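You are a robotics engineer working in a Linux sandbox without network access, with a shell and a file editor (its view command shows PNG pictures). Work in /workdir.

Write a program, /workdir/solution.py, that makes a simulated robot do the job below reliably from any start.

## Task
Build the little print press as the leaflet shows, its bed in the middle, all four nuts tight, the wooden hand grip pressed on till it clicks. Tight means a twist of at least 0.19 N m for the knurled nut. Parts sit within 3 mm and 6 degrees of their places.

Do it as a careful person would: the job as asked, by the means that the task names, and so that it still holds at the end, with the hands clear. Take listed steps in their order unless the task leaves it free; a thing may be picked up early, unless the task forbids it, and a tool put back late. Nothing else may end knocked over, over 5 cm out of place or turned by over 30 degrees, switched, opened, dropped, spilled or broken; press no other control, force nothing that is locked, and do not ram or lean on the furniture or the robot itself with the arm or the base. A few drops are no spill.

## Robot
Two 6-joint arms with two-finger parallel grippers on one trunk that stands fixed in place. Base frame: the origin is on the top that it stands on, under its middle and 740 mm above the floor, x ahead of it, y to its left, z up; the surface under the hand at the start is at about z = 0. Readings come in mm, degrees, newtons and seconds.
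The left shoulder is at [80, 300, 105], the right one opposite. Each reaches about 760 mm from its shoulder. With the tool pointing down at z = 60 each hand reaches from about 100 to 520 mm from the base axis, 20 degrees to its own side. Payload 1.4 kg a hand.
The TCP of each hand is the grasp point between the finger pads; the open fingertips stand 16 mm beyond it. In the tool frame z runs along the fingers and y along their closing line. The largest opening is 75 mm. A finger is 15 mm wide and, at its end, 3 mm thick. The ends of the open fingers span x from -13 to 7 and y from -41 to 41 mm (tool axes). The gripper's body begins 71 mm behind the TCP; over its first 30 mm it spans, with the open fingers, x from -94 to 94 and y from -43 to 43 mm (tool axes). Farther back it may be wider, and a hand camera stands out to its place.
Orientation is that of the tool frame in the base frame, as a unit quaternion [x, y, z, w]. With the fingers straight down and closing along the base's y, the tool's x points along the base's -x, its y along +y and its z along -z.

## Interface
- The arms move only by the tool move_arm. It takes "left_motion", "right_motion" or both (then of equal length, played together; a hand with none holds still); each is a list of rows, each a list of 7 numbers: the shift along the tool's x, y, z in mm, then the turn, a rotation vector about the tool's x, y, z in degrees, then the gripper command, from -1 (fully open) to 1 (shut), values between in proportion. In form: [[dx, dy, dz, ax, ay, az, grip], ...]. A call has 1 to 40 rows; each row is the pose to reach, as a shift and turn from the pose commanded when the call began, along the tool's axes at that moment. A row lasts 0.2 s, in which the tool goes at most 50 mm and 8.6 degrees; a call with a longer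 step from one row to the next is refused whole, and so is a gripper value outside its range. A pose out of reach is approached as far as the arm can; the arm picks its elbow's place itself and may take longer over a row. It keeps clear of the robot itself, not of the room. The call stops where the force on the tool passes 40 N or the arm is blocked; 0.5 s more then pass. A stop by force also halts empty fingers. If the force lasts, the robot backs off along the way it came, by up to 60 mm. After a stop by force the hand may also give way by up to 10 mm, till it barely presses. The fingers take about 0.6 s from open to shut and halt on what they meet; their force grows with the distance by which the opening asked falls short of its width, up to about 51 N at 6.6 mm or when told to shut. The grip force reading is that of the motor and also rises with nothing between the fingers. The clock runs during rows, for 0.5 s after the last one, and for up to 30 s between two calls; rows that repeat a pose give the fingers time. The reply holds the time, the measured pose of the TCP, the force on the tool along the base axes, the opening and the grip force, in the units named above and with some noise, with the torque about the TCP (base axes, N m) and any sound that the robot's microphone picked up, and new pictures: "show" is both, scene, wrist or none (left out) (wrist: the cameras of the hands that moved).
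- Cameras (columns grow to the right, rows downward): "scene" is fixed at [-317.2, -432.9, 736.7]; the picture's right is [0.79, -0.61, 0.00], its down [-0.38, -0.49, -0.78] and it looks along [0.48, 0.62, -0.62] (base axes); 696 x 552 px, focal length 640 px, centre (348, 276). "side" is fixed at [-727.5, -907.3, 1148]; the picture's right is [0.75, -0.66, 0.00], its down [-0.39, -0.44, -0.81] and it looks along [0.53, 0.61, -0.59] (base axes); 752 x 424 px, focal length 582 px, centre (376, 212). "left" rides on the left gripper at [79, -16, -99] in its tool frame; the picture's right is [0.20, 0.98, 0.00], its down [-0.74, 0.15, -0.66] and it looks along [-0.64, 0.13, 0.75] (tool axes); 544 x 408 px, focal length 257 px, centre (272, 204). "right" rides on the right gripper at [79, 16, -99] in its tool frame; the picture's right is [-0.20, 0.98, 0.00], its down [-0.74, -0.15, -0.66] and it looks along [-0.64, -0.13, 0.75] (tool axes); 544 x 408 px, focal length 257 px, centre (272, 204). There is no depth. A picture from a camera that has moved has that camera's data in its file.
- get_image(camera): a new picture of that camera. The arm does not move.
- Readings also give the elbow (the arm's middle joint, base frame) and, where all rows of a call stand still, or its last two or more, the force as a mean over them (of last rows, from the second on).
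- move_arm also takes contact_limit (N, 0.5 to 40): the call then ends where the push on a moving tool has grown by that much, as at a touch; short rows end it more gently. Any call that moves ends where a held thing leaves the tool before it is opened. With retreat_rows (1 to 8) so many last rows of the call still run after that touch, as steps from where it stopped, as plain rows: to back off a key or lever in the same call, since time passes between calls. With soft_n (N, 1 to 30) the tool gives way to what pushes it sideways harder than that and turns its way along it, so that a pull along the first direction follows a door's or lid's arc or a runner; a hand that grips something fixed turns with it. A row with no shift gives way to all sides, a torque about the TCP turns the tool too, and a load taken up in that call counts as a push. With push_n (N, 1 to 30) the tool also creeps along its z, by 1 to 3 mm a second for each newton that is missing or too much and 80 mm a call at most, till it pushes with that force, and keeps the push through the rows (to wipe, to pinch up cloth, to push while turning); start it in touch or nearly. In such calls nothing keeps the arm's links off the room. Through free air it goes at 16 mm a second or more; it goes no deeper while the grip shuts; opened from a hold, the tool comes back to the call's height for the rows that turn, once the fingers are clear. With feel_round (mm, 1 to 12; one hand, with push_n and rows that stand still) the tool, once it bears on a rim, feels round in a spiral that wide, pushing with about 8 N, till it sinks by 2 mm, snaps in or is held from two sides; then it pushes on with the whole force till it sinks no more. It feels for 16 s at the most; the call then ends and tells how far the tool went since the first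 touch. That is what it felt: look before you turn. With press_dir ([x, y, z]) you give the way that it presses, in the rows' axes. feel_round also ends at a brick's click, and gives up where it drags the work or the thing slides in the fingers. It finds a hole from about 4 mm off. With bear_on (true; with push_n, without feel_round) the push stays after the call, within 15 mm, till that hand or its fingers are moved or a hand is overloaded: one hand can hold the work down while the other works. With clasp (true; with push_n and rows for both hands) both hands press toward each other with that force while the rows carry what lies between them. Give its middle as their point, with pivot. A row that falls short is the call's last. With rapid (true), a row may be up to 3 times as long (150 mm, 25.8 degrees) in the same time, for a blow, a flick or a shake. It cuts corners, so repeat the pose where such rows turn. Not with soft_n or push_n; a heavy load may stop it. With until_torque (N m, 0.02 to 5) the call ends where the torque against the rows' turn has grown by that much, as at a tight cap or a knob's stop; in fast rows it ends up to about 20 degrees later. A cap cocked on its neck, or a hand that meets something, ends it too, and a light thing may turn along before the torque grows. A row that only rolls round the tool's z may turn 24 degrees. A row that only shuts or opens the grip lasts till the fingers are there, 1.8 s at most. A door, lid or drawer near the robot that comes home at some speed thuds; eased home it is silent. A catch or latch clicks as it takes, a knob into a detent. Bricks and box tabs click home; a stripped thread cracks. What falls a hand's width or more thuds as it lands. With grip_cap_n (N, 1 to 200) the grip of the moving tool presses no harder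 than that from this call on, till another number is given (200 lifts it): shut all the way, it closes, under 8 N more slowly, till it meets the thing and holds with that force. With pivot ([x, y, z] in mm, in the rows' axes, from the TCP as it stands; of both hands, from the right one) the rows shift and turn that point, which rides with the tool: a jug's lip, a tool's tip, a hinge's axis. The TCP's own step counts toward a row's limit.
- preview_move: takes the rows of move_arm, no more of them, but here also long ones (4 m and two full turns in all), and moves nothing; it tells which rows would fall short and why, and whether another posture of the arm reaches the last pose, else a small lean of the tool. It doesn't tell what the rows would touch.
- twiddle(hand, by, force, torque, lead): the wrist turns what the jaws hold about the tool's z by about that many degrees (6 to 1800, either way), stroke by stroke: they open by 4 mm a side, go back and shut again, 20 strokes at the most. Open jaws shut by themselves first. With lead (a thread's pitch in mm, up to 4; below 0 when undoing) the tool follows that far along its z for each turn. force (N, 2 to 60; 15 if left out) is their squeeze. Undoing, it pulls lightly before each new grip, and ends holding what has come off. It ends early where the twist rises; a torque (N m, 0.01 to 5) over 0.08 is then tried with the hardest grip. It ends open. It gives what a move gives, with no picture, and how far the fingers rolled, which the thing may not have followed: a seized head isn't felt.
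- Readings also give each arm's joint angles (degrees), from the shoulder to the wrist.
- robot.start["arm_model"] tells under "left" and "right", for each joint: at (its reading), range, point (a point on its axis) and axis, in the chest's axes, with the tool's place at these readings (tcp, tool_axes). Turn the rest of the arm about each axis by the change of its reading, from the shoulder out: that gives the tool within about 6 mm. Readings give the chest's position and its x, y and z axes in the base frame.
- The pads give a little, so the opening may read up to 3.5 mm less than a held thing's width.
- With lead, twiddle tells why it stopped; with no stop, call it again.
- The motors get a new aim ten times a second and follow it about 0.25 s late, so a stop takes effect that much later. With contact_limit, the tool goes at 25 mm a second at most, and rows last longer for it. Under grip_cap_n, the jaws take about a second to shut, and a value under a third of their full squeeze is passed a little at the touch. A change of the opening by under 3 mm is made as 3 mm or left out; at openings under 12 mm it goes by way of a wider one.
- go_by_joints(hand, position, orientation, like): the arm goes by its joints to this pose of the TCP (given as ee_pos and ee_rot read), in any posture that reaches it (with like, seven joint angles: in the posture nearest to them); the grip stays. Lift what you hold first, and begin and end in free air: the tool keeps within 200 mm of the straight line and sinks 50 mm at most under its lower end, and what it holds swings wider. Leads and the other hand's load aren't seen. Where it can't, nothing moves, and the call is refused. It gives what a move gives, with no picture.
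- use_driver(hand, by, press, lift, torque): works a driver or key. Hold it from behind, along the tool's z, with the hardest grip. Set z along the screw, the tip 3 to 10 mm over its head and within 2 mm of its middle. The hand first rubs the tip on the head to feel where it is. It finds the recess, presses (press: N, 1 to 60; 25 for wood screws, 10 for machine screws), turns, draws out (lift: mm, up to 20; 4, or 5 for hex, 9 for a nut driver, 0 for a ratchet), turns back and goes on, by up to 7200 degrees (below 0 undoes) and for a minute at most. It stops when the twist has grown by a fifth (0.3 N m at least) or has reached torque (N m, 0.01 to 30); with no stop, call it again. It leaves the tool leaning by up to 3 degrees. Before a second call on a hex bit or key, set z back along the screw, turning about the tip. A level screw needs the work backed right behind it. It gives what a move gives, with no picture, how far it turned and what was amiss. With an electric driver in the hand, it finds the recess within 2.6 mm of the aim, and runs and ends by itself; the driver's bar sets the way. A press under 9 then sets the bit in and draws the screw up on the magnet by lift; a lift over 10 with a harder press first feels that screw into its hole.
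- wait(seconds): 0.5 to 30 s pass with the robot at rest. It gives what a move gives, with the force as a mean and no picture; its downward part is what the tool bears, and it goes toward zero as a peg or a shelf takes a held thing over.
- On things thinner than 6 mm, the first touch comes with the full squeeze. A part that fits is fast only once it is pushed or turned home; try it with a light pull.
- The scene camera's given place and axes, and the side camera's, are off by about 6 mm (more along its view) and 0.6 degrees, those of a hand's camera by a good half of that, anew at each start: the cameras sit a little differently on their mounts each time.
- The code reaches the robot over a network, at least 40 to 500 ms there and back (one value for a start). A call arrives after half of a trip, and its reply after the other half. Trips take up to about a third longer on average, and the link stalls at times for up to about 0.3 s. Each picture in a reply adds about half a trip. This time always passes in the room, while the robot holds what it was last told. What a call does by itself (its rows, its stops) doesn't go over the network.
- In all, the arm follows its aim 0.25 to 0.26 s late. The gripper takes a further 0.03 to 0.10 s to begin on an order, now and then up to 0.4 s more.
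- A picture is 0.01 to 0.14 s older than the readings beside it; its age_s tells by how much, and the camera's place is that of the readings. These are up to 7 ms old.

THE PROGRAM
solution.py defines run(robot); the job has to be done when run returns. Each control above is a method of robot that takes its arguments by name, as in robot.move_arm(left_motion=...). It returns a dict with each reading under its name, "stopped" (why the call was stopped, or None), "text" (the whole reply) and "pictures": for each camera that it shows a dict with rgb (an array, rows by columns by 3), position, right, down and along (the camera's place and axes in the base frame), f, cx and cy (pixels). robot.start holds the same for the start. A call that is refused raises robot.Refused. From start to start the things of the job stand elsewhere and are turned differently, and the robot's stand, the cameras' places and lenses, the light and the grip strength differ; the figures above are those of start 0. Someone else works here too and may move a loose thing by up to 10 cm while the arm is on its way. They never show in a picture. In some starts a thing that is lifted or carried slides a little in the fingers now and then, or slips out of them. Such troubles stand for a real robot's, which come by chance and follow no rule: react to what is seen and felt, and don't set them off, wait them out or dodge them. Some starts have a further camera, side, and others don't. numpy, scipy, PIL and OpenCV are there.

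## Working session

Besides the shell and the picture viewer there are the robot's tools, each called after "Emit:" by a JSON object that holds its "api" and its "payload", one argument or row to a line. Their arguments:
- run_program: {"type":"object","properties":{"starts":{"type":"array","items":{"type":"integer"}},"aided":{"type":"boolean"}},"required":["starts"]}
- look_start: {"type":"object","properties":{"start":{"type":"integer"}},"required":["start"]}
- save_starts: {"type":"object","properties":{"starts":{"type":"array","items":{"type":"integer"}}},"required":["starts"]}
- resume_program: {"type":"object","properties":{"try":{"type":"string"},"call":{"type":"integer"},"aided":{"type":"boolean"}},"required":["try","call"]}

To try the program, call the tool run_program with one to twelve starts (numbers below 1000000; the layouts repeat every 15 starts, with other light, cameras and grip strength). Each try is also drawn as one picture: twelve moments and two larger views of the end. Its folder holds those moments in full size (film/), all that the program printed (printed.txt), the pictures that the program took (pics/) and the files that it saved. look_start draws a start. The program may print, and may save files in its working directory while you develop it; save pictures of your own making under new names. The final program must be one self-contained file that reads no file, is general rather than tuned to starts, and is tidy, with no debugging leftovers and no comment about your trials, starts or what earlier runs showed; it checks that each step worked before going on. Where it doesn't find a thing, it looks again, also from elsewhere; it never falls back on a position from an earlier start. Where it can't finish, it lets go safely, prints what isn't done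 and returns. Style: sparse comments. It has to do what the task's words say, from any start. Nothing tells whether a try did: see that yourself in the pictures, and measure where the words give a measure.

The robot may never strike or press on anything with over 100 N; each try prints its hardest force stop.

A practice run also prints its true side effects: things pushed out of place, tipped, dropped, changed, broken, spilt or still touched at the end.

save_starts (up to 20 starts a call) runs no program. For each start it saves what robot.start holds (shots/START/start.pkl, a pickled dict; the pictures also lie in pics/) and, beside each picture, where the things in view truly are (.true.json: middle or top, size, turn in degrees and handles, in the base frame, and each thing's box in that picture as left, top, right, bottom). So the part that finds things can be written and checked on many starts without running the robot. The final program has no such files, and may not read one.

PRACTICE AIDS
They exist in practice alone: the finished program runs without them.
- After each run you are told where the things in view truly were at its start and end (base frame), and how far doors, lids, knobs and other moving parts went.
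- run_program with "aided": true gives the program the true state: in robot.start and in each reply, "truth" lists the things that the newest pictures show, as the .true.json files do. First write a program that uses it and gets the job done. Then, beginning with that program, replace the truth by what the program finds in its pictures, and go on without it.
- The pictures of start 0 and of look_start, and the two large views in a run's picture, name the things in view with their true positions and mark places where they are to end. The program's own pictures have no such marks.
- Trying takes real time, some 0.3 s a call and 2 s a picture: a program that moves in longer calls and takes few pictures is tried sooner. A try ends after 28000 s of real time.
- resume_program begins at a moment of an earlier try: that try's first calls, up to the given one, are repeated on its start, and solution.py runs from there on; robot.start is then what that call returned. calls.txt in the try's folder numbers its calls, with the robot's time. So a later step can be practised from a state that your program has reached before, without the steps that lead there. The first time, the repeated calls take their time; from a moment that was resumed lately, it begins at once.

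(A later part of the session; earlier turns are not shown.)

```bash
cd /workdir; cat src/b_parts.py src/g_plan.py
```

```text
# ---------------------------------------------------------------- the kit

PLATE, POST_TOP = 14.0, 109.0
THREAD, LEAD, TIGHT = 7.5, 1.25, 0.42
POST_X, POST_Y, FORK_X, FORK_Y = 52.0, 28.0, 31.2, 64.9
SIGNS = list(itertools.product((1, -1), repeat=2))


def base_shape():
    shape = Shape("black").slab(69.3, 89.5, 1.5, PLATE, 4)
    floor, top = PLATE + 21.8, PLATE + 34.6
    fork = ((-8.2, PLATE), (8.2, PLATE), (8.2, top), (3.6, top), (3.6, floor), (-3.6, floor), (-3.6, top), (-8.2, top))
    for sx, sy in SIGNS:
        x, y = sx * POST_X, sy * POST_Y
        shape.rod((x, y, 0), 2, 3.95, PLATE + 1, POST_TOP - 3, 4, False).ring((x, y, POST_TOP), 2, 3.0, 14)
        shape.solid((x, y, POST_TOP - 1.5), (3.3, 3.3, 1.5), 2, False)
        x, y = sx * FORK_X, sy * FORK_Y
        shape.solid((x, y, (PLATE + floor) / 2), (2.4, 8.2, (floor - PLATE) / 2))
        for side in (1, -1):
            shape.solid((x, y + side * 5.9, (PLATE + top) / 2), (2.4, 2.3, (top - PLATE) / 2))
            shape.loop([(x + side * 2.4, y + dy, z) for dy, z in fork], 5)
    return shape


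def block_shape(colour, height, notch):
    shape = Shape(colour).solid((0, 0, (height - notch) / 2), (40, 8, (height - notch) / 2))
    cut = [(4.6, height), (4.6, height - notch), (-4.6, height - notch), (-4.6, height)] if notch else []
    shape.prism([(-39.85, 0), (39.85, 0), (39.85, height)] + cut + [(-39.85, height)], 7.88, 2.5)
    for side in (1, -1):
        if notch:
            shape.solid((side * 22.3, 0, height - notch / 2), (17.7, 8, notch / 2))
        shape.ring((side * POST_Y, 0, height), 2, 4.7, 20).ring((side * POST_Y, 0, 0), 2, 4.7, 20)
    return shape


def roller_shape(colour, radius, face, half, pin, back, front):
    shape = Shape(colour).rod((0, 0, 0), 0, radius, 1 - half, half - 1, 5).solid((0, 0, 0), (half, face, face), 0, False)
    for side, end in ((-1, back), (1, front)):
        shape.ring((side * half, 0, 0), 0, face, int(14 + 2 * radius)).ring((side * end, 0, 0), 0, pin - 0.7, 8)
        shape.rod((0, 0, 0), 0, pin, *sorted((side * half, side * end)), 3, False)
    return shape


def bed_shape():
    return Shape("clay").slab(85.8, 27.75, 0, 8).loop([(30.8, 18.6, 8), (-30.8, 18.6, 8), (-30.8, -18.6, 8), (30.8, -18.6, 8)])


def lino_shape():
    shape = Shape("grey").slab(29.9, 17.9, 0, 8, 2)
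    shape.painted[0] = False
    return shape.solid((0, 0, 7.6), (29.95, 17.95, 0.45))


def nut_shape():
    shape = Shape("black", 0.35).rod((0, 0, 0), 2, 12.45, 6, 16, 2).solid((0, 0, 3), (8, 8, 3), 2)
    shape.ring((0, 0, 16), 2, 12.45, 46).ring((0, 0, 6), 2, 12.45, 46).ring((0, 0, 0), 2, 8, 16)
    shape.twins = np.array([carry(turn(2, angle), (radius, 0, 16)) for angle in range(0, 360, 20) for radius in (6.8, 10.2)])
    return shape.ring((0, 0, 16), 2, 4.5, 10).ring((0, 0, 0), 2, 4.5, 10)


def wheel_shape():
    shape = Shape("walnut", 0.4).rod((0, 0, 0), 0, 26, -8.5, 8.5, 2).ring((-8.5, 0, 0), 0, 4.1, 16)
    shape.rod((0, 0, 0), 0, 9.8, 8.5, 12.3, 2, False).ring((12.3, 0, 0), 0, 9.8, 20)
    return shape.ring((-8.5, 0, 0), 0, 26, 50).ring((8.5, 0, 0), 0, 26, 50)


def rack_shape():
    """The board and cradles round the brass roller."""
    shape = Shape().solid((0, 20, 2.5), (73, 106, 2.5))
    for side, (y, x) in itertools.product((1, -1), ((-60, 50), (0, 50), (55, 32), (105, 32))):
        shape.solid((side * x, y, 13), (4, 8, 13))
    return shape


class Kind:
    """A sort of part in one way of lying. Its x runs along it, and the fingers close along its y.

    along, lows: where the fingertips may take it. turns: the turns that leave it as it was.
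    perches: the heights of its origin on its stand. seats: its places on the base. entry: how
    far from its seat it first meets its guides. flips: the turns in a hand that it takes to set it upright.
    plain: how much better its outline has to match, because other things have much the same.
    rival: the way of lying that has the same outline when turned half round.
    """

    def __init__(self, name, shape, count=1, perches=(), width=0, along=(0,), lows=(), turns=((0, 0), (180, 0)),
                 seats=(), entry=0.0, stand=None, flips=0, plain=0.0):
        self.name, self.shape, self.count, self.perches, self.width = name, shape, count, perches, width
        self.seats, self.entry, self.stand, self.home, self.slots = seats, entry, stand, self, (0,)
        self.family, self.frame, self.tumbles, self.flips, self.plain, self.rival = self, np.eye(4), [], flips, plain, None
        self.turns = [(turn(2, yaw) @ turn(0, roll), abs(roll) / 20) for yaw, roll in turns]
        self.rolls = any(roll for yaw, roll in turns)
        self.period = min([yaw for yaw, roll in turns if yaw] + [360])
        self.size, self.rise = np.ptp(shape.bounds(), axis=0).max(), max(0.0, -shape.bounds()[0][2])
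        self.span = min(self.size / 2, 45) if self.size > 55 else 0
        self.core, self.hull = shape.core(), shape.hull()
        self.grips = []
        for yaw in (0, 180) if self.period == 360 else (0,):
            for s, low, pitch in itertools.product(along, lows, range(-70, 71, 5) if flips else PITCHES):
                attitude = pointing(yaw, pitch)
                tips = carry(attitude, [(7.5, 0, 16), (-5, 0, 16), (-17, 0, 2)])[:, 2].min()
                grip = shift(s - 10 * attitude[0, 2], 0, low - tips) @ attitude
                cost = abs(s - along[0]) / 18 + abs(low - lows[0]) / 7 + (abs(pitch - 10) / (50 if flips else 22)) ** 1.5
                self.grips.append((cost, grip))
        self.grips.sort(key=lambda option: option[0])

    def tumble(self, rot, flips, along, lows, turns=((0, 0),), colour=None):
        """Add a way in which the part may lie after a fall."""
        low, high = self.shape.moved(rot).bounds()
        frame = shift(*-(low + high)[:2] / 2, -low[2]) @ rot
        kind = Kind(self.name, self.shape.moved(frame), 0, (), high[1] - low[1], along, lows, turns, flips=flips)
        kind.family, kind.frame = self, frame
        if colour:
            kind.shape.colour, kind.shape.painted = colour, np.ones_like(kind.shape.painted)
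        self.tumbles.append(kind)
        return kind

    def ways_down(self, rest):
        """Poses in which a held part can be let go to lie as rest, in the axes of that, each with its cost."""
        links = [np.eye(4)] if rest is self else [rest.frame @ m @ inv(self.frame) for m, _ in self.family.turns]
        links = {tuple(link[2, :3].round(2) + 0): link for link in links if abs(link[2, 1]) < 0.01}
        points, ways = np.vstack(self.shape.cages()), []
        for link, tilt in itertools.product(links.values(), range(-80, 81, 5 if self.flips else 10)):
            level, tilted = carry(link, points), carry(link @ turn(1, tilt), points)
            pivot = tilted[:, 2].argmin()
            lever = carry(link, self.core.mean(0)) - level[pivot]
            balance = np.degrees(np.arctan2(abs(lever @ np.cross(link[:3, 1], UP)), lever[2])) + 1e-3
            # A plate can only be turned past its edge if it is let go a little above the table.
            for height in (0, 12, 24) if abs(tilt) > 55 else (0,):
                if abs(tilt) < max(balance - 10, 1):
                    way = shift(*(level - tilted)[pivot, :2], height - rest.rise - tilted[pivot, 2]) @ link @ turn(1, tilt)
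                    ways += [(m @ way, cost + 3 * (tilt / balance) ** 2 + abs(tilt) / 10 + height / 12) for m, cost in rest.turns]
        return ways


PITCHES = (-45, -30, -20, -10, 0, 8, 15, 22, 30, 40, 50)
ROLLS = (0, 15, -15, 30, -30)
ROLLING = tuple(itertools.product((0, 180), ROLLS))
EITHER_WAY, ROUND = ((0, 0), (180, 0)), tuple((yaw, 0) for yaw in range(0, 360, 20))
BLOCK_ALONG = (0, 8, -8, 16, -16)


def block_seats(level):
    return [flat(side * POST_X, 0, PLATE + level, 90) for side in (1, -1)]


BASE = Kind("press base", base_shape())
LEAFLET = Shape().solid((45, 0, 177), (55, 222, 133)).solid((55, 0, 17), (45, 222, 27))
SHORT = Kind("short bearing block", block_shape("teal", 21.9, 8.7), 2, (), 16, BLOCK_ALONG, (10, 13),
             seats=block_seats(0), entry=POST_TOP - PLATE)
GUIDE = Kind("white guide roller", roller_shape("white", 5.6, 4.9, 28.1, 3.0, 38, 38), 2, (11, 21), 12, (0, 10, -10), (-3.5,),
             ROLLING, [flat(0, side * FORK_Y, PLATE + 24.2, 0) for side in (1, -1)], 16.5)
STEEL = Kind("steel roller", roller_shape("grey", 12.9, 12.2, 43, 3.9, 61, 61), 1, (22,), 26, (0, 7, -7, 14), (-8, -6),
             ROLLING, [flat(0, 0, PLATE + 17.2, 0)], 17.5)
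BED = Kind("bed", bed_shape(), 1, (13,), 56, (0, 15, -15, 30, -30, 42, -42, 48, -48), (-2.5, 2),
           seats=[flat(0, 0, PLATE + 30.2, 90)], entry=4.5, stand=Shape().solid((0, 0, 6.5), (60, 22, 6.5)))
LINO = Kind("lino block", lino_shape(), 1, (), 36, (0, 10, -10), (4.5,),
            seats=[flat(0, 0, PLATE + 35.2, 90)], entry=3, plain=0.12)
TALL = Kind("tall bearing block", block_shape("red", 38.4, 8.4), 2, (), 16, BLOCK_ALONG, (16, 22, 27),
            seats=block_seats(22), entry=POST_TOP - PLATE - 22)
BRASS = Kind("brass roller", roller_shape("brass", 12.9, 12.2, 43, 3.9, 61, 80), 1, (22,), 26, (0, 7, -7, 14, -14), (-8, -6),
             tuple((0, roll) for roll in ROLLS), [flat(0, 0, PLATE + 56.1, yaw) for yaw in (0, 180)], 17.5, rack_shape())
YOKE = Kind("yoke", block_shape("yellow", 19.8, 0), 2, (), 16, BLOCK_ALONG + (22, -22), (4, 7.5, 11),
            seats=block_seats(60.5), entry=POST_TOP - PLATE - 60.5)
NUT = Kind("nut", nut_shape(), 4, (), 25, (0,), (7,), ROUND,
           [shift(sx * POST_X, sy * POST_Y, PLATE + 80.5) for sx, sy in SIGNS], POST_TOP - PLATE - 80.5)
WHEEL = Kind("hand grip", wheel_shape(), 1, (31,), 52, (0,), (-8,), ((0, 0), (0, 30), (0, -30)),
             [flat(side * 71.5, 0, PLATE + 56.1, 90 - 90 * side) for side in (1, -1)], 17,
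             Shape().solid((0, 0, 2.5), (28, 33, 2.5)).solid((11.8, 0, 8), (2, 26, 7)).solid((-11.8, 0, 8), (2, 26, 7)))
GUIDE.home, GUIDE.slots = BRASS, (55, 105)
STEEL.home, STEEL.slots = BRASS, (-60,)
# How short of their seats these are let go, and how much more is allowed.
STOPS = {NUT: (THREAD, 3.0), WHEEL: (1.5, 3.5)}
BEARERS = {LINO: BED, WHEEL: BRASS}
BED_ENDS = Kind("bed", BED.shape, 1, (), 56, (79, -79, 70, -70), (2, 5.5))
PARTS = (SHORT, GUIDE, STEEL, BED, LINO, TALL, BRASS, YOKE, NUT, WHEEL)

ENDS = (26, -26, 18, -18, 0)
for block in (SHORT, TALL, YOKE):
    on_side = block.tumble(turn(0, 90), 2, ENDS, (3,), EITHER_WAY if block is YOKE else ((0, 0),))
    on_end = block.tumble(turn(1, 90), 1, (0, 4, -4), (60, 50), EITHER_WAY if block is YOKE else ((0, 0),))
    if block is not YOKE:
        block.rival = block.tumble(turn(0, 180), 2, ENDS, (block.shape.bounds()[1][2] - 17,), EITHER_WAY)
        block.rival.rival, on_side.rival, on_end.rival = block, on_side, on_end
BED.rival = BED.tumble(turn(0, 180), 1, (70, -70, 55, -55, 30, -30), (1.8,), EITHER_WAY)
BED.rival.rival = BED
LINO.tumble(turn(0, 180), 1, (18, -18, 23, -23, 0), (1.8,), EITHER_WAY, "pale")
NUT.tumble(turn(0, 180), 2, (0,), (3, 6), ROUND)
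NUT.tumble(turn(1, 90), 1, (3, 5), (7, 4))
WHEEL.tumble(turn(1, -90), 1, (0,), (2,), ROUND)
WHEEL.tumble(turn(1, 90), 1, (0,), (5,), ROUND)
# Paints that can be taken for each other.
ALIKE = (("black",), ("teal",), ("red",), ("yellow", "brass"), ("grey", "white"), ("clay",), ("walnut",), ("pale",))


# ---------------------------------------------------------------- choosing grips and views

STANDOFF, LIFT, PLAY, CLAMP = 70.0, 36.0, 7.0, 58.0
HAND_CORNERS = np.array([(85, 0, -107, 24), (-90, 0, -63, 1)])


def way_in(kind, seat):
    """The direction (base axes) from which a part comes to its seat, and from how far."""
    if kind is WHEEL:
        return seat[:3, 0], kind.entry + 22
    return UP, POST_TOP + 17 - seat[2, 3] - kind.shape.bounds()[0][2]


class Reach:
    """The ways in which an arm can hold a part at one place; moves are the steps to and from it."""

    def __init__(self, arm, kind, at, room, moves, opening, grips, turns, margin):
        self.arm, self.kind, self.at, self.room, self.moves, self.opening = arm, kind, at, room, moves, opening
        self.turns, self.margin, self.hands = turns, 0.3 if grips else margin, [hand_balls(arm.sign, opening)] * len(moves)
        self.grips = grips or [grip for _, grip in kind.grips]
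        tools = at @ np.array([m for m, _ in turns]) @ np.array(self.grips)[:, None]
        aloft = (tools[..., 2, :] @ np.c_[HAND_CORNERS[:, :3], np.ones(len(HAND_CORNERS))].T > HAND_CORNERS[:, 3]).all(2)
        spare = np.zeros(aloft.shape)
        spare[aloft] = np.min([arm.leeway(before @ tools[aloft] @ after) for before, after in moves], 0)
        self.costs = np.where(spare > 2.3 * self.margin, np.maximum(0, 12 - spare) / 5 + [cost for _, cost in turns], np.inf)
        for tool in arm.failed:
            self.costs += 4 * np.exp(-(((tools - tool) / (0.4, 0.4, 0.4, 20)) ** 2).sum((2, 3)))
        self.bounds, self.checked = self.costs.min(1), {}

    def cost(self, g, t):
        if (g, t) not in self.checked:
            least, tool = np.inf if np.isfinite(self.costs[g, t]) else -np.inf, self.at @ self.turns[t][0] @ self.grips[g]
            for (before, after), hand in zip(self.moves, self.hands):
                if least > self.margin:
                    least = min(least, self.room.clearance(joints(self.arm.foot, before @ tool @ after), hand))
            self.checked[g, t] = self.costs[g, t] + max(0, 6 - least) / 2.5 if least > self.margin else np.inf
        return self.checked[g, t]

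    def possible(self):
        return any(np.isfinite(self.best(g)[0]) for g in np.flatnonzero(np.isfinite(self.bounds)))

    def best(self, g):
        """The cost of grip g here, and the part's turn that goes with it."""
        best = np.inf, None
        for t in np.argsort(self.costs[g]):
            if self.costs[g, t] < best[0] and self.cost(g, t) < best[0]:
                best = self.cost(g, t), self.turns[t][0]
        self.bounds[g] = best[0]
        return best


def on_table(arm, kind, at, room, grips=None, pinch=0, turns=None, opening=None):
    """In a pinch the hand stands off less; it may lean, so that the part tilts as it is gripped (1), or come less open (2)."""
    same, turns, standoff = np.eye(4), turns or kind.turns, 48 if pinch else STANDOFF
    if pinch and not kind.rolls:
        neck, leans = shift(z=kind.shape.bounds()[1][2] - 8), (0, 10, -10, 18, -18, 25, -25) if pinch == 1 else (0, 8, -8)
        turns = [(m @ neck @ turn(0, lean) @ inv(neck), cost + abs(lean) / 5) for m, cost in turns for lean in leans]
    moves = [(same, shift(z=-d)) for d in (0, 18, 38, standoff)] + [(shift(z=d), same) for d in (LIFT / 2, LIFT)]
    opening = opening or min(OPEN, kind.width + 2 * (PLAY, PLAY + 2, PLAY / 2)[pinch])
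    reach = Reach(arm, kind, at, room, moves, opening, grips, turns, 0.6 if pinch else 1.3)
    reach.pinch, reach.standoff, reach.seat, reach.rest = pinch, standoff, None, kind
    reach.hands[3] = hand_balls(arm.sign, OPEN)
    return reach


def on_press(arm, kind, base, seat, room, grips=None, pinch=0):
    way, rise = way_in(kind, seat)
    moves = [(shift(*(base.at[:3, :3] @ way * d)), np.eye(4)) for d in np.linspace(0, rise, int(rise / 22) + 2)]
    reach = Reach(arm, kind, base.at @ seat, room, moves, kind.width + 7, grips, kind.turns, 0.6 if pinch else 1.3)
    reach.seat = seat
    return reach


Move = collections.namedtuple("Move", "cost grip source take goal put")


def best_move(pairs, limit=np.inf):
    """The cheapest way from a source to a goal, among these pairs of reaches."""
    best = None
    options = [(kind_cost + a.bounds[g] + b.bounds[g], i, g) for i, (a, b) in enumerate(pairs)
               for g, (kind_cost, _) in enumerate(a.kind.grips)]
    for bound, i, g in sorted(options):
        if bound >= limit:
            break
        (source, goal), (cost, grip) = pairs[i], pairs[i][0].kind.grips[g]
        for reach in sorted((goal, source), key=lambda reach: len(reach.turns)):
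            if cost + source.bounds[g] + goal.bounds[g] < limit:
                reach.best(g)
        if cost + source.bounds[g] + goal.bounds[g] < limit:
            limit = cost + source.bounds[g] + goal.bounds[g]
            best = Move(limit, grip, source, source.best(g)[1], goal, goal.best(g)[1])
    return best


def free_places(scene, thing, kind):
    """Poses on bare table for a thing that is to lie as this kind, those near the middle first."""
    room = scene.room(scene.arms[0], [thing], parked=True)
    middle = np.array([260, np.clip((scene.base.at[1, 3] + thing.at[1, 3]) / 4, -120, 120)])
    spots = itertools.product(range(100, 460, 30), range(-420, int(min(421, scene.left_edge - 120)), 30))
    for x, y in sorted(spots, key=lambda p: np.linalg.norm(p - middle)):
        for yaw in (0,) if kind.period <= 20 else RNG.permutation(np.arange(0, 360, 30))[:5]:
            at = flat(x, y, kind.rise, yaw)
            if room.gaps_to(placed(at, kind.hull[::3])).min() > 18 and room.gaps_to(np.array([(x, y, 10, 20.0)])).min() > 10:
                yield at


def seat_goals(scene, things, seats, pinch):
    rooms = {arm: scene.room(arm, things, parked=True) for arm in scene.arms}
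    return {arm: [on_press(arm, things[0].kind, scene.base, seat, rooms[arm], pinch=pinch) for seat in seats] for arm in rooms}


def turn_goals(scene, thing, kind, count=16):
    """Places to put a fallen part down at, turned in the hand so that it lies nearer to the right way up."""
    rooms, goals = {arm: scene.room(arm, [thing], parked=True) for arm in scene.arms}, {arm: [] for arm in scene.arms}
    rest = next(other for other in [kind.family] + kind.family.tumbles if other.flips == kind.flips - 1)
    ways, onward = kind.ways_down(rest), turn_goals(scene, thing, rest, 4) if rest.flips else None
    for at in itertools.islice(free_places(scene, thing, rest), 0, 3 * count, 3):
        there = [on_table(arm, rest, at, rooms[arm]) for arm in rooms] if onward else []
        move = best_move([(reach, goal) for reach in there for goal in onward[reach.arm]], 8)
        extra = 0 if onward is None else move.cost if move else 8
        for arm in rooms:
            goals[arm].append(on_table(arm, kind, at, rooms[arm], turns=[(m, cost + extra) for m, cost in ways]))
            goals[arm][-1].rest = rest
    return goals


def plan(scene, things, goals, pinch):
    """The next move for one of these things: to a goal if possible, else to a place that leads on to one."""
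    kind = things[0].kind
    rooms = {(arm, thing): scene.room(arm, [thing], parked=True) for arm in scene.arms for thing in things}
    sources = {key: on_table(key[0], kind, key[1].at, room, pinch=pinch) for key, room in rooms.items()}
    for (arm, thing), source in sources.items():
        source.thing = thing
    best = best_move([(source, goal) for source in sources.values() for goal in goals[source.arm]])
    if best and kind.flips:
        return best
    limit = best.cost - 3 if best else np.inf
    givers = {key for key, source in sources.items() if source.possible()}
    takers = {arm: [goal for goal in goals[arm] if goal.possible()] for arm in scene.arms}
    for thing in things:
        arms = [arm for arm in scene.arms if (arm, thing) in givers]
        for count, at in enumerate(free_places(scene, thing, kind) if arms and any(takers.values()) else ()):
            if limit < 1.5 or count > (30 if best else 120):
                break
            there = [on_table(arm, kind, at, rooms[arm, thing]) for arm in scene.arms if arm in arms or takers[arm]]
            onward = best_move([(reach, goal) for reach in there for goal in takers[reach.arm]], limit)
            first = onward and best_move([(sources[r.arm, thing], r) for r in there if r.arm in arms], limit - onward.cost)
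            if first:
                best, limit = first, first.cost + onward.cost - 0.3
    return best


def axle_sides(scene):
    """The seats of the brass roller that leave its long axle where the hand grip can best be put on."""
    costs, real = [], scene.things
    for brass, wheel in zip(BRASS.seats, WHEEL.seats):
        scene.things = [thing for thing in real if thing.kind.family not in (BRASS, YOKE, NUT, WHEEL)]
        for kind, seat in [(BRASS, brass)] + [(kind, seat) for kind in (YOKE, NUT) for seat in kind.seats]:
            scene.things.append(Thing(kind, seat, scene.base))
        reaches = [on_press(arm, WHEEL, scene.base, wheel, scene.room(arm, parked=True), pinch=1) for arm in scene.arms]
        cost = min(reach.best(g)[0] + WHEEL.grips[g][0] for reach in reaches for g in range(len(WHEEL.grips)))
        scene.things.append(Thing(WHEEL, wheel, scene.base))
        costs.append(min(cost, 50) + min([option[0] for option in clamps(scene, wheel)] + [50]))
    scene.things = real
    note("axle sides", costs)  #D
    return [seat for seat, cost in zip(BRASS.seats, costs) if cost < min(costs) + 2]


def longest_stroke(scene, nut):
    """An arm and its tool poses, from the nut's centre, for the longest clockwise turn of a nut on its post."""
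    options, centre = [], shift(*nut.at[:3, 3])
    for arm in scene.arms:
        room, hand = scene.room(arm, [nut], parked=True), hand_balls(arm.sign, NUT.width + 14)
        bearing = np.degrees(np.arctan2(*(centre[:3, 3] - arm.foot)[1::-1]))
        for cost, grip in NUT.grips:
            tools = np.array([turn(2, bearing + yaw) @ grip for yaw in range(110, -111, -10)])
            spare = np.minimum(*(arm.leeway(centre @ shift(z=z) @ tools) for z in (-8, 10)))
            good = [s > 4 and room.clearance(joints(arm.foot, centre @ shift(z=-5) @ tool), hand) > 1.5 for s, tool in zip(spare, tools)]
            runs, count = ndimage.label(good)
            for run in range(1, count + 1):
                steps = np.flatnonzero(runs == run)
                extra = max(0, len(steps) - 17) // 2
                steps = steps[extra:len(steps) - extra]
                options.append((len(steps) - 1.5 * cost + (apart(arm.at, centre)[0] < 100), arm, tools[steps]))
    _, arm, tools = max(options, key=lambda option: option[0], default=(0, None, ()))
    if len(tools) < 3:
        raise Trouble("no way to turn the nut")
    return arm, tools


def clamps(scene, seat):
    """Arms and tool poses, from the wheel's seat, that have the yoke and the wheel between the fingers."""
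    options, frame = [], scene.base.at @ seat
    for arm in scene.arms:
        room, hand = scene.room(arm, parked=True), hand_balls(arm.sign, CLAMP)
        for side, pitch, lean, depth in itertools.product((1, -1), range(-15, 61, 15), (0, 8, 16), (6, 10, 14, 17)):
            attitude = turn(1, lean) @ pointing(90 * side, pitch)
            tip = carry(pointing(90 * side, pitch), (-1, 0, -depth)) + (13, 0, 0)
            tool = shift(*(tip - carry(attitude, (1, 20 * np.sign(attitude[0, 1]), 16)))) @ attitude
            path = [frame @ tool @ shift(z=-d) for d in (0, 15, 40)]
            if arm.leeway(np.array(path)).min() > 4:
                spare = min(room.clearance(q, hand) for q in joints(arm.foot, np.array(path)))
                if spare > 1:
                    options.append((depth / 4 + lean / 8 + max(0, 3 - spare) + abs(pitch - 10) / 40, arm, tool))
    return sorted(options, key=lambda option: option[0])


def bed_views(scene):
    """For each end of the bed an arm and joint angles that show it from across, so that its height hardly matters."""
    bed, rooms = scene.of(BED)[0], {arm: scene.room(arm, parked=True) for arm in scene.arms}
    for side in (1, -1):
        end, options = bed.at @ shift(side * BED.size / 2, 0, 8), []
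        for arm, yaw, pitch, far in itertools.product(scene.arms, range(0, 360, 15), (0, 15, 30), (85, 60)):
            tool = shift(*end[:3, 3]) @ pointing(yaw, pitch) @ shift(-35, 0, -far)
            eye = (inv(end) @ tool @ arm.mount)[:3, 3]
            if arm.leeway(tool) > 5:
                options.append((abs(side * eye[0] / eye[2] - 0.1) + pitch / 200 - far / 500, arm, joints(arm.foot, tool)))
        options.sort(key=lambda option: option[0])
        yield from itertools.islice(((arm, q) for _, arm, q in options if rooms[arm].clearance(q, arm.hand(OPEN)) > 10), 1)


class Survey:
    """Chooses postures that show the parts of the table that have not been seen lately."""

    def __init__(self, scene):
        self.scene = scene
        cells = np.array([(x, y, 8.0) for x in range(-90, 700, 25) for y in range(-900, 901, 25) if np.hypot(x - 60, abs(y) - 300) < 640])
        self.cells = cells[scene.trunk[0].distance(cells) > 12]
        self.wanted, self.postures, self.clear = np.ones(len(self.cells)), {}, {}
        for arm in scene.arms:
            qs = RNG.uniform((-105, -45, -25, 40, -60, -108), (105, 25, 65, 82, 60, 108), (3500, 6))
            tools = np.array([frames(arm.foot, q)[-1] for q in qs])
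            keep = (tools[:, 2, 3] > 150) & (tools[:, 2, 3] < 280) & (tools[:, 2, 2] < -0.65) & (arm.leeway(tools) > 5)
            self.postures[arm] = qs[keep], tools[keep] @ arm.mount
            view = View(scene.robot.start["pictures"][arm.side])
            view.camera = arm.at @ arm.mount
            arm.mask(view)
            self.clear[arm] = view, cv2.erode(view.free, np.ones((55, 55)), borderValue=0)
            view.rgb = view.tint = view.smooth = view.grain = view.linear = None  #D

    def shown(self, arm, cameras):
        """For each camera pose, which cells lie near enough, well clear of the fingers and not behind the robot."""
        view, clear = self.clear[arm]
        eyes = np.float32(cameras[:, None, :3, 3])
        points = (np.float32(self.cells) - eyes) @ np.float32(cameras[:, :3, :3])
        return (lookup(clear, view.project(points), cv2.INTER_NEAREST) > 0) & ((points ** 2).sum(2) < 325 ** 2)

    def next_view(self):
        scene = self.scene

        def around(point, radius):
            return np.exp(-(np.linalg.norm(self.cells - point, axis=1) / radius) ** 2)

        missing = scene.missing()
        weights = around(np.median([t.at[:3, 3] for t in scene.things if t.sure] or [(280, 0, 0)], 0), 430)
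        weights += 15 * np.max([around(spot, 35) for kind, spot in scene.hints if kind in missing] + [0 * weights], 0)
        for thing in scene.things:
            if not thing.sure or thing.evidence <= 0.8:
                weights += 15 * around(thing.at[:3, 3], 35) + 2 * around(thing.at[:3, 3], 110) * (not thing.sure)
        weights *= scene.within_reach(self.cells)
        for shape, at in scene.leaflet.obstacles():
            weights *= shape.distance(carry(inv(at), self.cells)) > 0
        options = []
        for arm in scene.arms:
            qs, cameras = self.postures[arm]
            scores = self.shown(arm, cameras) @ (weights * self.wanted) * RNG.uniform(0.9, 1, len(qs))
            scores *= (cameras[:, 1, 3] > scene.right_edge() + 150) / (1 + np.abs(qs - arm.q).max(1) / 400)
            options += [(scores[i], arm, qs[i]) for i in np.argsort(-scores)[:150]]
        rooms = {arm: scene.room(arm, parked=True) for arm in scene.arms}
        for _, arm, q in sorted(options, key=lambda option: -option[0]):
            if rooms[arm].clearance(q, arm.hand(OPEN)) > 18:
                return arm, q
        return None

    def mark(self, arm, view):
        shown = self.shown(arm, view.camera[None])[0]
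        clear = view.shows(carry(inv(view.camera), self.cells))
        self.wanted[shown] *= np.where(clear[shown], 0.12, 0.4)

    def start_over(self):
        self.wanted[:], self.scene.hints = 1, []
```

```bash
cd /workdir; cat src/c_vision.py; cat dev/onpress.py; cat dev/dbg.py | head -150
```

```text
# ---------------------------------------------------------------- pictures

def ramp(x, low, high):
    return np.clip((x - low) / (high - low), 0, 1)


# How much a pixel looks like each paint, from log(R/G), log(B/G) and log(G) less those of the table.
PAINTS = {
    "teal": lambda a, b, g: ramp(-a, 0.4, 0.7),
    "red": lambda a, b, g: ramp(a, 0.32, 0.55),
    "yellow": lambda a, b, g: ramp(-b, 0.25, 0.55) * ramp(-a, -0.35, -0.25),
    "brass": lambda a, b, g: ramp(-b, 0.12, 0.35) * ramp(-a, -0.45, -0.3),
    "black": lambda a, b, g: ramp(b - a, 0.2, 0.45) * ramp(-g, 0.0, 0.35) * ramp(a, -0.6, -0.45),
    "grey": lambda a, b, g: ramp(b - a, 0.2, 0.45) * ramp(g, -0.85, -0.5) * ramp(a, -0.6, -0.45),
    "white": lambda a, b, g: ramp(b - a, 0.2, 0.42) * ramp(g, -0.3, 0.1) * ramp(a, -0.6, -0.45),
    "clay": lambda a, b, g: ramp(a + 0.4 * b, 0.05, 0.12) * ramp(-a, -0.45, -0.33) * ramp(g, -1.3, -0.9),
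    "walnut": lambda a, b, g: ramp(-g + 2 * (a + 0.6 * b), 0.55, 1.0) * ramp(-a, -0.5, -0.35) * ramp(a, -0.13, -0.03),
    "pale": lambda a, b, g: ramp(b, 0.03, 0.1) * ramp(-b, -0.33, -0.25) * ramp(g, -0.3, -0.05),
    "paper": lambda a, b, g: ramp(b - a, 0.3, 0.48) * ramp(g, -0.7, -0.4),
}
GAMMA = 2.2


def blur(image, sigma):
    return cv2.GaussianBlur(image, (0, 0), sigma)


def lookup(image, uv, how=cv2.INTER_LINEAR):
    return cv2.remap(image, np.asarray(uv, np.float32), None, how, borderMode=cv2.BORDER_CONSTANT)


class View:
    """One picture, with the maps that searching and fitting need."""

    def __init__(self, picture):
        self.rgb = np.asarray(picture["rgb"], np.float32)
        self.f, self.centre = picture["f"], np.array([picture["cx"], picture["cy"]]) - 0.5
        axes = np.c_[picture["right"], picture["down"], picture["along"]]
        self.camera = pose(Rotation.from_matrix(axes).as_matrix(), picture["position"])
        self.free = np.zeros(self.rgb.shape[:2], np.uint8)
        self.free[3:-3, 3:-3] = 1
        log = np.log(blur(self.rgb, 0.7) + 6)
        tint = np.dstack([log[..., 0] - log[..., 1], log[..., 2] - log[..., 1], log[..., 1]])
        wood = tint[::4, ::4].reshape(-1, 3)
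        wood = wood[(np.abs(wood - (0.3, -0.52, 4.9)) < (0.13, 0.18, 0.75)).all(1)]
        self.tint = tint - np.float32(np.median(wood, 0) if len(wood) > 150 else (0.29, -0.48, 4.85))
        self.smooth = blur(self.rgb, 0.6)
        gx, gy = (cv2.Sobel(self.smooth, -1, *order, scale=1 / 8) for order in ((1, 0), (0, 1)))
        xx, yy, xy = (gx * gx).sum(2), (gy * gy).sum(2), (gx * gy).sum(2)
        self.grain = np.dstack([xx - yy, 2 * xy]) / (xx + yy + 60)[..., None]
        self.linear = blur(255 * (self.rgb / 255) ** GAMMA, 0.5)
        self.paints, self.maps = {}, {}

    def paint(self, colour):
        if colour not in self.paints:
            self.paints[colour] = PAINTS[colour](*self.tint.transpose(2, 0, 1)).astype(np.float32)
        return self.paints[colour]

    def cues(self, colour, sigma):
        """The direction of the edges and the slope of a paint, blurred."""
        key = colour, round(3 * np.log(sigma))
        if key not in self.maps:
            paint = self.paint(colour) if colour else np.zeros_like(self.free, np.float32)
            maps = np.dstack([self.grain] + [cv2.Sobel(paint, -1, *order, scale=0.4) for order in ((1, 0), (0, 1))])
            sigma = np.exp(key[1] / 3)
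            self.maps[key] = blur(maps * self.free[..., None], sigma) * np.float32(np.hypot(1, 0.7 * sigma))
        return self.maps[key]

    def project(self, points):
        return points[..., :2] / np.maximum(points[..., 2:], 1) * self.f + self.centre

    def rays(self, uv):
        uv = np.asarray(uv, float)
        return np.concatenate([(uv - self.centre) / self.f, np.ones_like(uv[..., :1])], -1)

    def on_level(self, uv, z):
        d = self.rays(uv) @ self.camera[:3, :3].T
        return self.camera[:3, 3] + d * (z - self.camera[2, 3]) / np.minimum(d[..., 2:], -1e-3)

    def shows(self, points):
        return lookup(self.free, self.project(points)[None], cv2.INTER_NEAREST)[0] > 0

    def cover(self, mask, cages, at, margin=1, value=0):
        """Fill the mask within the hull of each set of points."""
        for points in cages:
            points = carry(inv(self.camera) @ at, points)
            points = points[points[:, 2] > 5]
            if len(points) > 2:
                hull = cv2.convexHull(np.int32(np.clip(self.project(points), -3000, 3000).round()))
                cv2.fillConvexPoly(mask, hull, value)
                cv2.polylines(mask, [hull], True, value, 2 * margin)


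def unhidden(view, seen, points, keep, others):
    """Which of the kept points show in a picture; seen is the pose of their axes in the camera's."""
    eye, keep = inv(seen)[:3, 3], keep & view.shows(carry(seen, points))
    for other, at in others:
        if keep.any():
            own = inv(at) @ seen
            hidden = other.entry(carry(own, eye), carry(own, points[keep]), 0.8).min(0) < 1
            keep[np.flatnonzero(keep)[hidden]] = False
    return keep


class Outline:
    """The edges of a shape that should show, given its pose in the camera's axes."""

    def __init__(self, view, shape, seen, others):
        eye = inv(seen)[:3, 3]
        points, tangents, outs, numbers = shape.edges(eye)
        self.whole = shape.entry(eye, points, -0.3).min(0, initial=np.inf) >= 1
        keep = unhidden(view, seen, points, self.whole, others)
        self.share = keep.sum() / max(1, self.whole.sum())
        points, tangents, outs, numbers = points[keep], tangents[keep], outs[keep], numbers[keep]
        uv = view.project(carry(seen, points))
        along = view.project(carry(seen, points + 0.1 * tangents)) - uv
        length = np.linalg.norm(along, axis=1)
        keep = length > 0.008 * view.f / np.linalg.norm(eye)
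        self.points, self.uv, self.outs = points[keep], uv[keep], outs[keep]
        self.members = numbers[keep, None] == np.unique(numbers[keep])
        self.weights = self.members @ (self.members.sum(0) + 3.0) ** -0.5
        self.normals = (along[keep] / length[keep, None])[:, ::-1] * (1, -1)
        self.inward = np.zeros(len(self.uv))
        if shape.colour and len(self.uv):
            for side in (1, -1):
                ends = carry(inv(seen), view.rays(self.uv + 1.2 * side * self.normals))
                hits = shape.entry(eye, ends)
                self.inward += side * (np.isfinite(hits.min(0)) & shape.painted[hits.argmin(0)])

    def slopes(self, view, seen):
        """How a small motion of the shape moves each edge across itself, in pixels."""
        p = carry(seen, self.points)
        push = np.c_[self.normals, -(self.normals * p[:, :2]).sum(1) / p[:, 2]] * view.f / p[:, 2:] @ seen[:3, :3]
        return np.c_[push, np.cross(self.points, push)]

    def pattern(self, count):
        """Some of the samples, and the weights with which the picture's cues there count for a match."""
        pick = RNG.permutation(len(self.uv))[:count]
        (nx, ny), inward, weights = self.normals[pick].T, self.inward[pick], self.weights[pick, None]
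        return pick, np.float32(np.c_[nx * nx - ny * ny, 2 * nx * ny, inward * nx, inward * ny] * weights / weights.sum()).ravel()

    def match(self, view, reach):
        """Offset and strength of the nearest clear edge across each sample."""
        t = np.arange(-reach - 1.5, reach + 1.51, 0.5)
        across = self.uv[:, None] + t[:, None] * self.normals[:, None]
        along = self.normals[:, None, ::-1] * (1, -1)
        slope = []
        for image in (view.smooth, view.linear):
            profile = sum(lookup(image, across + k * along, cv2.INTER_CUBIC) for k in (-1, 0, 1)) / 3
            slope.append(np.linalg.norm(profile[:, 2:] - profile[:, :-2], axis=2))
        t, rows = t[2:-2], np.arange(len(self.uv))
        before, here, after = slope[1][:, :-2], slope[1][:, 1:-1], slope[1][:, 2:]
        strength = slope[0][:, 1:-1] * ((here >= before) & (here > after))
        best = (np.sqrt(strength) * np.exp(-(t / reach) ** 2)).argmax(1)
        a, b, c = before[rows, best], here[rows, best], after[rows, best]
        offset = t[best] + 0.25 * (a - c) / np.minimum(a - 2 * b + c, -1e-6)
        return offset, np.sqrt(ramp(strength[rows, best], 3.5, 24))


def search_pose(view, colour, line, guess, doubt, tried):
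    """The pose within the doubt at which an outline matches best, away from those tried before."""
    slopes, prior = line.slopes(view, guess), np.linalg.inv(doubt)
    gain = slopes.T @ slopes / len(slopes)
    pick, weights = line.pattern(170)
    points = line.points[pick]
    tries = RNG.multivariate_normal(np.zeros(6), doubt * 1.5, 1600)
    tries[0] = 0
    sigma = np.clip(np.sqrt(np.trace(gain @ doubt)) / 3, 1.2, 6)
    while True:
        rot = guess[:3, :3] @ Rotation.from_rotvec(tries[:, 3:]).as_matrix()
        uv = view.project(points @ rot.transpose(0, 2, 1) + carry(guess, tries[:, :3])[:, None])
        score = lookup(view.cues(colour, sigma), uv).reshape(len(tries), -1) @ weights
        score -= 0.005 * ((tries @ prior) * tries).sum(1)
        for other in tried:
            score -= np.abs((tries - log6(inv(guess) @ other)) @ slopes[pick].T).max(1) < 3 + sigma
        best = tries[np.argsort(-score)[:24]]
        if sigma < 0.9:
            return guess @ exp6(best[0])
        near = np.linalg.inv(prior * 2 + gain * 3 / sigma ** 2)
        tries = np.vstack([best, np.repeat(best, 28, 0) + RNG.multivariate_normal(np.zeros(6), near, 24 * 28)])
        sigma *= 0.7


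def locate(view, shape, guess, doubt, others, odds=0.0, rounds=3):
    """Fits from the guess and from searches round it, first with the paint's help and then by the edges alone."""
    line, fits = Outline(view, shape, guess, others), [Fit(view, shape, guess, doubt, others, odds, guess)]
    for i in range(rounds if len(line.uv) >= 12 else 0):
        if i == 0 or max(fit.quality for fit in fits) < 0.9:
            start = search_pose(view, None if i else shape.colour, line, guess, doubt, [fit.seen for fit in fits[2:]])
            fits.append(Fit(view, shape, guess, doubt, others, odds, start))
    for fit in fits:
        # One that has strayed onto a neighbour is mostly hidden by it.
        fit.odds += max(0, line.share - fit.share - 0.3)
    return fits


class Fit:
    """A shape's pose in the camera's axes, drawn from a start to the nearest edges of a picture."""

    def __init__(self, view, shape, guess, doubt, others, odds, start):
        self.view, self.shape, self.others, self.odds = view, shape, others, odds
        self.guess, self.seen, self.prior = guess, start, np.linalg.inv(doubt)
        self.info, self.quality, self.colour, self.share = np.zeros((6, 6)), 0.0, 0.0, 0.0
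        self.refine()

    def refine(self):
        view = self.view
        rough = self.shape.rough * view.f / np.linalg.norm(self.seen[:3, 3])
        for reach in np.add((2.5, 2.0, 1.5, 1.5), rough):
            line = self.outline = Outline(view, self.shape, self.seen, self.others)
            if len(line.uv) < 12:
                self.info, self.quality = np.zeros((6, 6)), 0.0
                return
            offset, strength = line.match(view, reach)
            slopes, x = line.slopes(view, self.seen), np.zeros(7)
            # Shading makes rods look thinner or thicker: that is the seventh unknown.
            slopes = np.c_[slopes, (slopes[:, :3] * line.outs).sum(1)]
            pull = np.r_[self.prior @ log6(inv(self.guess) @ self.seen), 0]
            for _ in range(4):
                weight = strength ** 2 / (1 + ((offset - slopes @ x) / (0.4 * reach)) ** 2) ** 2 / 0.3 ** 2
                # The samples of one edge share part of their error.
                shared = weight[:, None] * line.members
                weighted = weight[:, None] * slopes - shared @ (shared.T @ slopes / (shared.sum(0)[:, None] + 0.25 ** -2))
                info = weighted.T @ slopes + np.diag([0] * 6 + [3.0])
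                x = np.linalg.solve(info + np.pad(self.prior, (0, 1)), weighted.T @ offset - pull)
            self.info = info[:6, :6] - np.outer(info[:6, 6], info[:6, 6]) / info[6, 6]
            self.seen = self.seen @ exp6(x[:6])
            self.quality = np.average(np.minimum(1, 2 * strength) * (np.abs(offset - slopes @ x) < 0.8 + rough / 2), weights=line.weights)
        self.share = line.share
        if self.shape.colour:
            self.weigh_colour()
        if len(self.shape.twins):
            self.weigh_twins()

    def strain(self):
        away = log6(inv(self.guess) @ self.seen)
        return away @ self.prior @ away

    def merit(self, paint=0.3):
        return self.quality + paint * self.colour - 0.006 * self.strain() - self.odds

    def support(self):
        """How much the picture speaks for the shape: edges that are there count for it, others against it."""
        return self.outline.weights.sum() * (self.quality - 0.6)

    def covers(self, pixels):
        """The share of these pixels that the shape accounts for."""
        back = inv(self.seen)
        return np.isfinite(self.shape.entry(back[:3, 3], carry(back, self.view.rays(pixels[::5])), 1).min(0)).mean()

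    def weigh_colour(self):
        """How much more of the paint lies inside the outline than just outside it."""
        view, line = self.view, self.outline
        rim = line.inward != 0
        if rim.any():
            inward = (line.inward[:, None] * line.normals)[rim]
            inside, deeper, outside = lookup(view.paint(self.shape.colour), [line.uv[rim] + k * inward for k in (2, 5, -2.5)])
            self.colour = np.mean(np.maximum(inside, deeper) - outside)

    def weigh_twins(self):
        """A match counts for less where a plain face looks patterned, as that of a nut does whose collar is up."""
        view, points = self.view, self.shape.twins
        facing = self.shape.entry(inv(self.seen)[:3, 3], points, -0.3).min(0) >= 1
        both = unhidden(view, self.seen, points, facing, self.others).reshape(-1, 2).all(1)
        if both.sum() > 6:
            tints = lookup(view.tint, view.project(carry(self.seen, points)).reshape(-1, 2, 2)[both])
            self.quality -= 0.35 * ramp(np.percentile(np.linalg.norm(tints[:, 0] - tints[:, 1], axis=1), 30), 0.22, 0.4)


def proposals(view, kind, pixels, level):
    """Poses at which a thing of this kind matches the picture best, on this patch of paint."""
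    centre = kind.core.mean(0)
    middle = view.on_level(pixels.mean(0), level + centre[2])
    size = kind.size * view.f / np.linalg.norm(middle - view.camera[:3, 3])
    spots = pixels[RNG.integers(len(pixels), size=260)] + RNG.normal(0, size / 30, (260, 2))
    spots[:100] = pixels.mean(0) + RNG.normal(0, size / 16, (100, 2))
    cues, found = view.cues(kind.shape.colour, np.clip(size / 32, 1.2, 6)), []
    for yaw in range(0, kind.period, 10) if kind.period > 20 else (0,):
        seen = inv(view.camera) @ flat(*middle, yaw) @ shift(*-centre)
        line = Outline(view, kind.shape, seen, ())
        if line.share > 0.45 and len(line.uv) >= 12:
            pick, weights = line.pattern(130)
            scores = lookup(cues, line.uv[pick] - pixels.mean(0) + spots[:, None]).reshape(len(spots), -1) @ weights
            found.append((scores.max(), yaw, flat(*view.on_level(spots[scores.argmax()], level + centre[2]), yaw) @ shift(*-centre)))
    best = []
    for score, yaw, at in sorted(found, key=lambda option: -option[0]):
        if all(abs(wrap(yaw - other[1], kind.period)) > 25 and score > 0.7 * other[0] for other in best):
            best.append((score, yaw, at))
    return [(score, at) for score, _, at in best[:3]]
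# replay the views after a state through scan(): python dev/onpress.py RUN STATE NVIEWS [-v]
import sys; sys.path[:0]=['/workdir','/workdir/dev']
import os; os.environ['OMP_NUM_THREADS']='1'
from lg import *
import time,dbg,sol
cv2.setNumThreads(1)
class Fake:
    def __init__(s,L): s.L=L; s.start=L[0][2]; s.i=0
    def wait(s,**k): return s.L[s.i-1][2]
    def get_image(s,**k): return s.L[s.i][2]
run,st,nv=sys.argv[1],int(sys.argv[2]),int(sys.argv[3]); verbose='-v' in sys.argv
L=load(run); R=Fake(L); os.chdir('/workdir/v')
job=dbg.load_state(f'/workdir/runs/{run}/states/{st}.pkl',R); sc=job.scene
dbg.G.quiet=not verbose; dbg.G.save=verbose; dbg.G.spy=R; dbg.G.f=sys.stdout
n0=sum(1 for n,k,r in L[:st+1] if n=='get_image' and k['camera'] in('left','right')); dbg.G.n=n0
print('missing',[k.name for k in sc.missing()],'fallen',[k.name for k in sc.fallen])
n=0; old=set(sc.things)
for i in range(st+1,len(L)):
    name,k,r=L[i]
    if name!='get_image' or k['camera'] not in('left','right'): continue
    R.i=i; n+=1; arm=sc.arms[k['camera']=='right']; sc.other(arm).take(L[i-1][2])
    if n>nv: break
    t0=time.time(); v=sc.look(arm); sc.scan(arm,v,list(sc.things))
    print('view',n0+n,'%.1fs'%(time.time()-t0),[(t.kind.name,t.kind.count,t.at[:3,3].round().tolist(),round(heading(t.at)),t.at[2,:3].round(2).tolist(),t.sure,round(t.evidence,1),bool(t.parent)) for t in sc.things if t not in old],flush=True)
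dbg.flush()
import numpy as np, cv2, os, time, pickle
np.set_printoptions(precision=2,suppress=True,linewidth=200)
class G: scene=None; f=None; n=0; view=None; img=None; quiet=False; calls=0; clock=0; save=True; t0=time.time(); fits=[]; views={}
def fmt(a):
    if isinstance(a,(float,np.floating)): return '%.2f'%a
    return str(a)
def note(*a):
    if G.quiet: return
    if G.f is None: G.f=open('out.txt','w')
    G.f.write('[%d %.0f] '%(G.calls,G.clock)+' '.join(fmt(x) for x in a)+'\n'); G.f.flush()
def flush():
    if G.img is not None and G.save:
        os.makedirs('views',exist_ok=True); cv2.imwrite('views/%03d.jpg'%G.n,G.img[::-1,::-1],[1,92]); G.img=None
def note_view(view,arm):
    flush(); G.n+=1; G.view=view; G.views[G.n]=dict(camera=view.camera.copy(),free=np.packbits(view.free),tool=arm.at,side=arm.side,gap=arm.gap,call=len(G.spy.L)-1)
    im=(255*(view.rgb[:,:,::-1]/255.)**.8).astype('u1'); G.img=cv2.resize(im,None,fx=2,fy=2,interpolation=cv2.INTER_CUBIC)
    note('view',G.n,arm.side,'tcp',arm.at[:3,3],'gap',arm.gap,'q',arm.read_q.round())
def note_fit(tag,kind,fit):
    import sol
    at=fit.view.camera@fit.seen
    G.fits.append((tag,kind.name,fit.quality,fit.colour,fit.share,at)); keep_fit(tag,kind,fit)
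    note('  ',tag,kind.name,'q %.2f c %.2f s %.2f'%(fit.quality,fit.colour,fit.share),at[:3,3].round(1),'yaw %.1f'%sol.heading(at),'far %.0f'%np.linalg.norm(fit.seen[:3,3]))
    if G.img is not None and (tag!='anew' or fit.quality>.55):
        col=(0,255,0) if fit.quality>.62 else (255,0,255)
        for q in sol.Outline(fit.view,fit.shape,fit.seen,fit.others).uv: cv2.circle(G.img,tuple(np.int32(np.round(((q+.5)*2-.5)*16))),9,col,-1,cv2.LINE_AA,4)
class Spy:
    def __init__(s,robot): G.spy=s; s.r=robot; s.start=robot.start; s.Refused=robot.Refused; s.L=[]; s.out=open('log.pkl','wb'); s.add(('start',{},robot.start))
    def add(s,x): pickle.dump(x,s.out); s.out.flush(); s.L.append(None)
    def __getattr__(s,name):
        def call(**k):
            r=getattr(s.r,name)(**k); G.calls+=1; G.clock=r.get('clock',G.clock); s.add((name,k,r))
            snd=[l for l in r['text'].split('\n') if 'sound' in l or 'hear' in l or 'microphone' in l]
            if snd: note('SOUND',snd)
            return r
        return call
    def save(s): flush(); pickle.dump((G.views,G.kept),open('fits.pkl','wb'))
def keep_fit(tag,kind,fit):
    import sol
    names={id(k.shape):('shape',k.name) for k in (sol.BASE,)+sol.PARTS}; names.update({id(k.stand):('stand',k.name) for k in sol.PARTS if k.stand})
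    held=any(a.load and a.load.kind is kind and sol.apart(a.load.at,fit.view.camera@fit.guess)[0]<12 for a in G.scene.arms) if G.scene else False
    G.kept.append((G.n,tag,kind.name,fit.quality,fit.seen,fit.view.camera.copy(),dict(guess=fit.guess,prior=fit.prior,held=held,own=kind.family is kind,others=[(names.get(id(s)),a) for s,a in fit.others])))
G.kept=[]
def _consts():
    import sol
    return {k.name:k for k in (sol.BASE,sol.FINGERS)+sol.PARTS}
def note_state(job):
    G.scene=job.scene
    if G.quiet: return
    C=_consts(); ids={id(v):k for k,v in C.items()}; ids[id(job.robot)]='robot'
    class P(pickle.Pickler):
        def persistent_id(s,o): return ids.get(id(o))
    os.makedirs('states',exist_ok=True); lf=job.scene.leaflet; poses,lf.poses=lf.poses,None
    P(open('states/%d.pkl'%G.calls,'wb')).dump(job); lf.poses=poses
def load_state(path,robot):
    import sol
    C=_consts(); C['robot']=robot
    class U(pickle.Unpickler):
        def persistent_load(s,k): return C[k]
    job=U(open(path,'rb')).load(); sc=job.scene; sc.leaflet.poses=sol.Leaflet().poses
    for a in sc.arms: slot=sc.slots[a.side]; a.errors=sc.state[slot[0]:slot[-1]+1]
    for t in sc.things:
        if not hasattr(t,'anchor'): t.anchor=np.zeros((6,sol.UNKNOWNS))
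    if not hasattr(job,'slides'): job.slides,job.lag=[],1.5
    G.calls=int(os.path.basename(path)[:-4]); return job
class Dropper(Spy):
    "practice only: lets a carried part go at a random moment"
    def __init__(s,robot,p,kinds=None):
        Spy.__init__(s,robot); s.p=p; s.kinds=kinds; s.rng=np.random.default_rng(int(sum(robot.start['left_ee_pos'])*100)); s.count={}
    def move_arm(s,**k):
        import sol
        plain=Spy.__getattr__(s,'move_arm'); key=[n for n in k if n.endswith('_motion')][0]; rows=k[key]
        arm=G.scene and G.scene.arms[key[0]=='r']
        if not (arm and arm.load and arm.gap>3 and len(k)==1 and len(rows)>7 and np.linalg.norm(rows[-1][:3])>90): return plain(**k)
        name=arm.load.kind.name
        if s.count.get(name,0)>=arm.load.kind.family.count or (s.kinds and name not in s.kinds) or s.rng.random()>s.p: return plain(**k)
        s.count[name]=s.count.get(name,0)+1
        i=int(s.rng.integers(1,len(rows)-2)); g=1-2*min(75,arm.gap+14)/75
        plain(**{key:rows[:i]+[r[:6]+[g] for r in rows[i:i+2]]+[rows[i+1][:6]+[g]]})
        r=dict(plain(**{key:[[0]*6+[1]]*2})); r['stopped']='test drop'
        note('DROP',name,r[arm.side+'_ee_pos']); return r
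```

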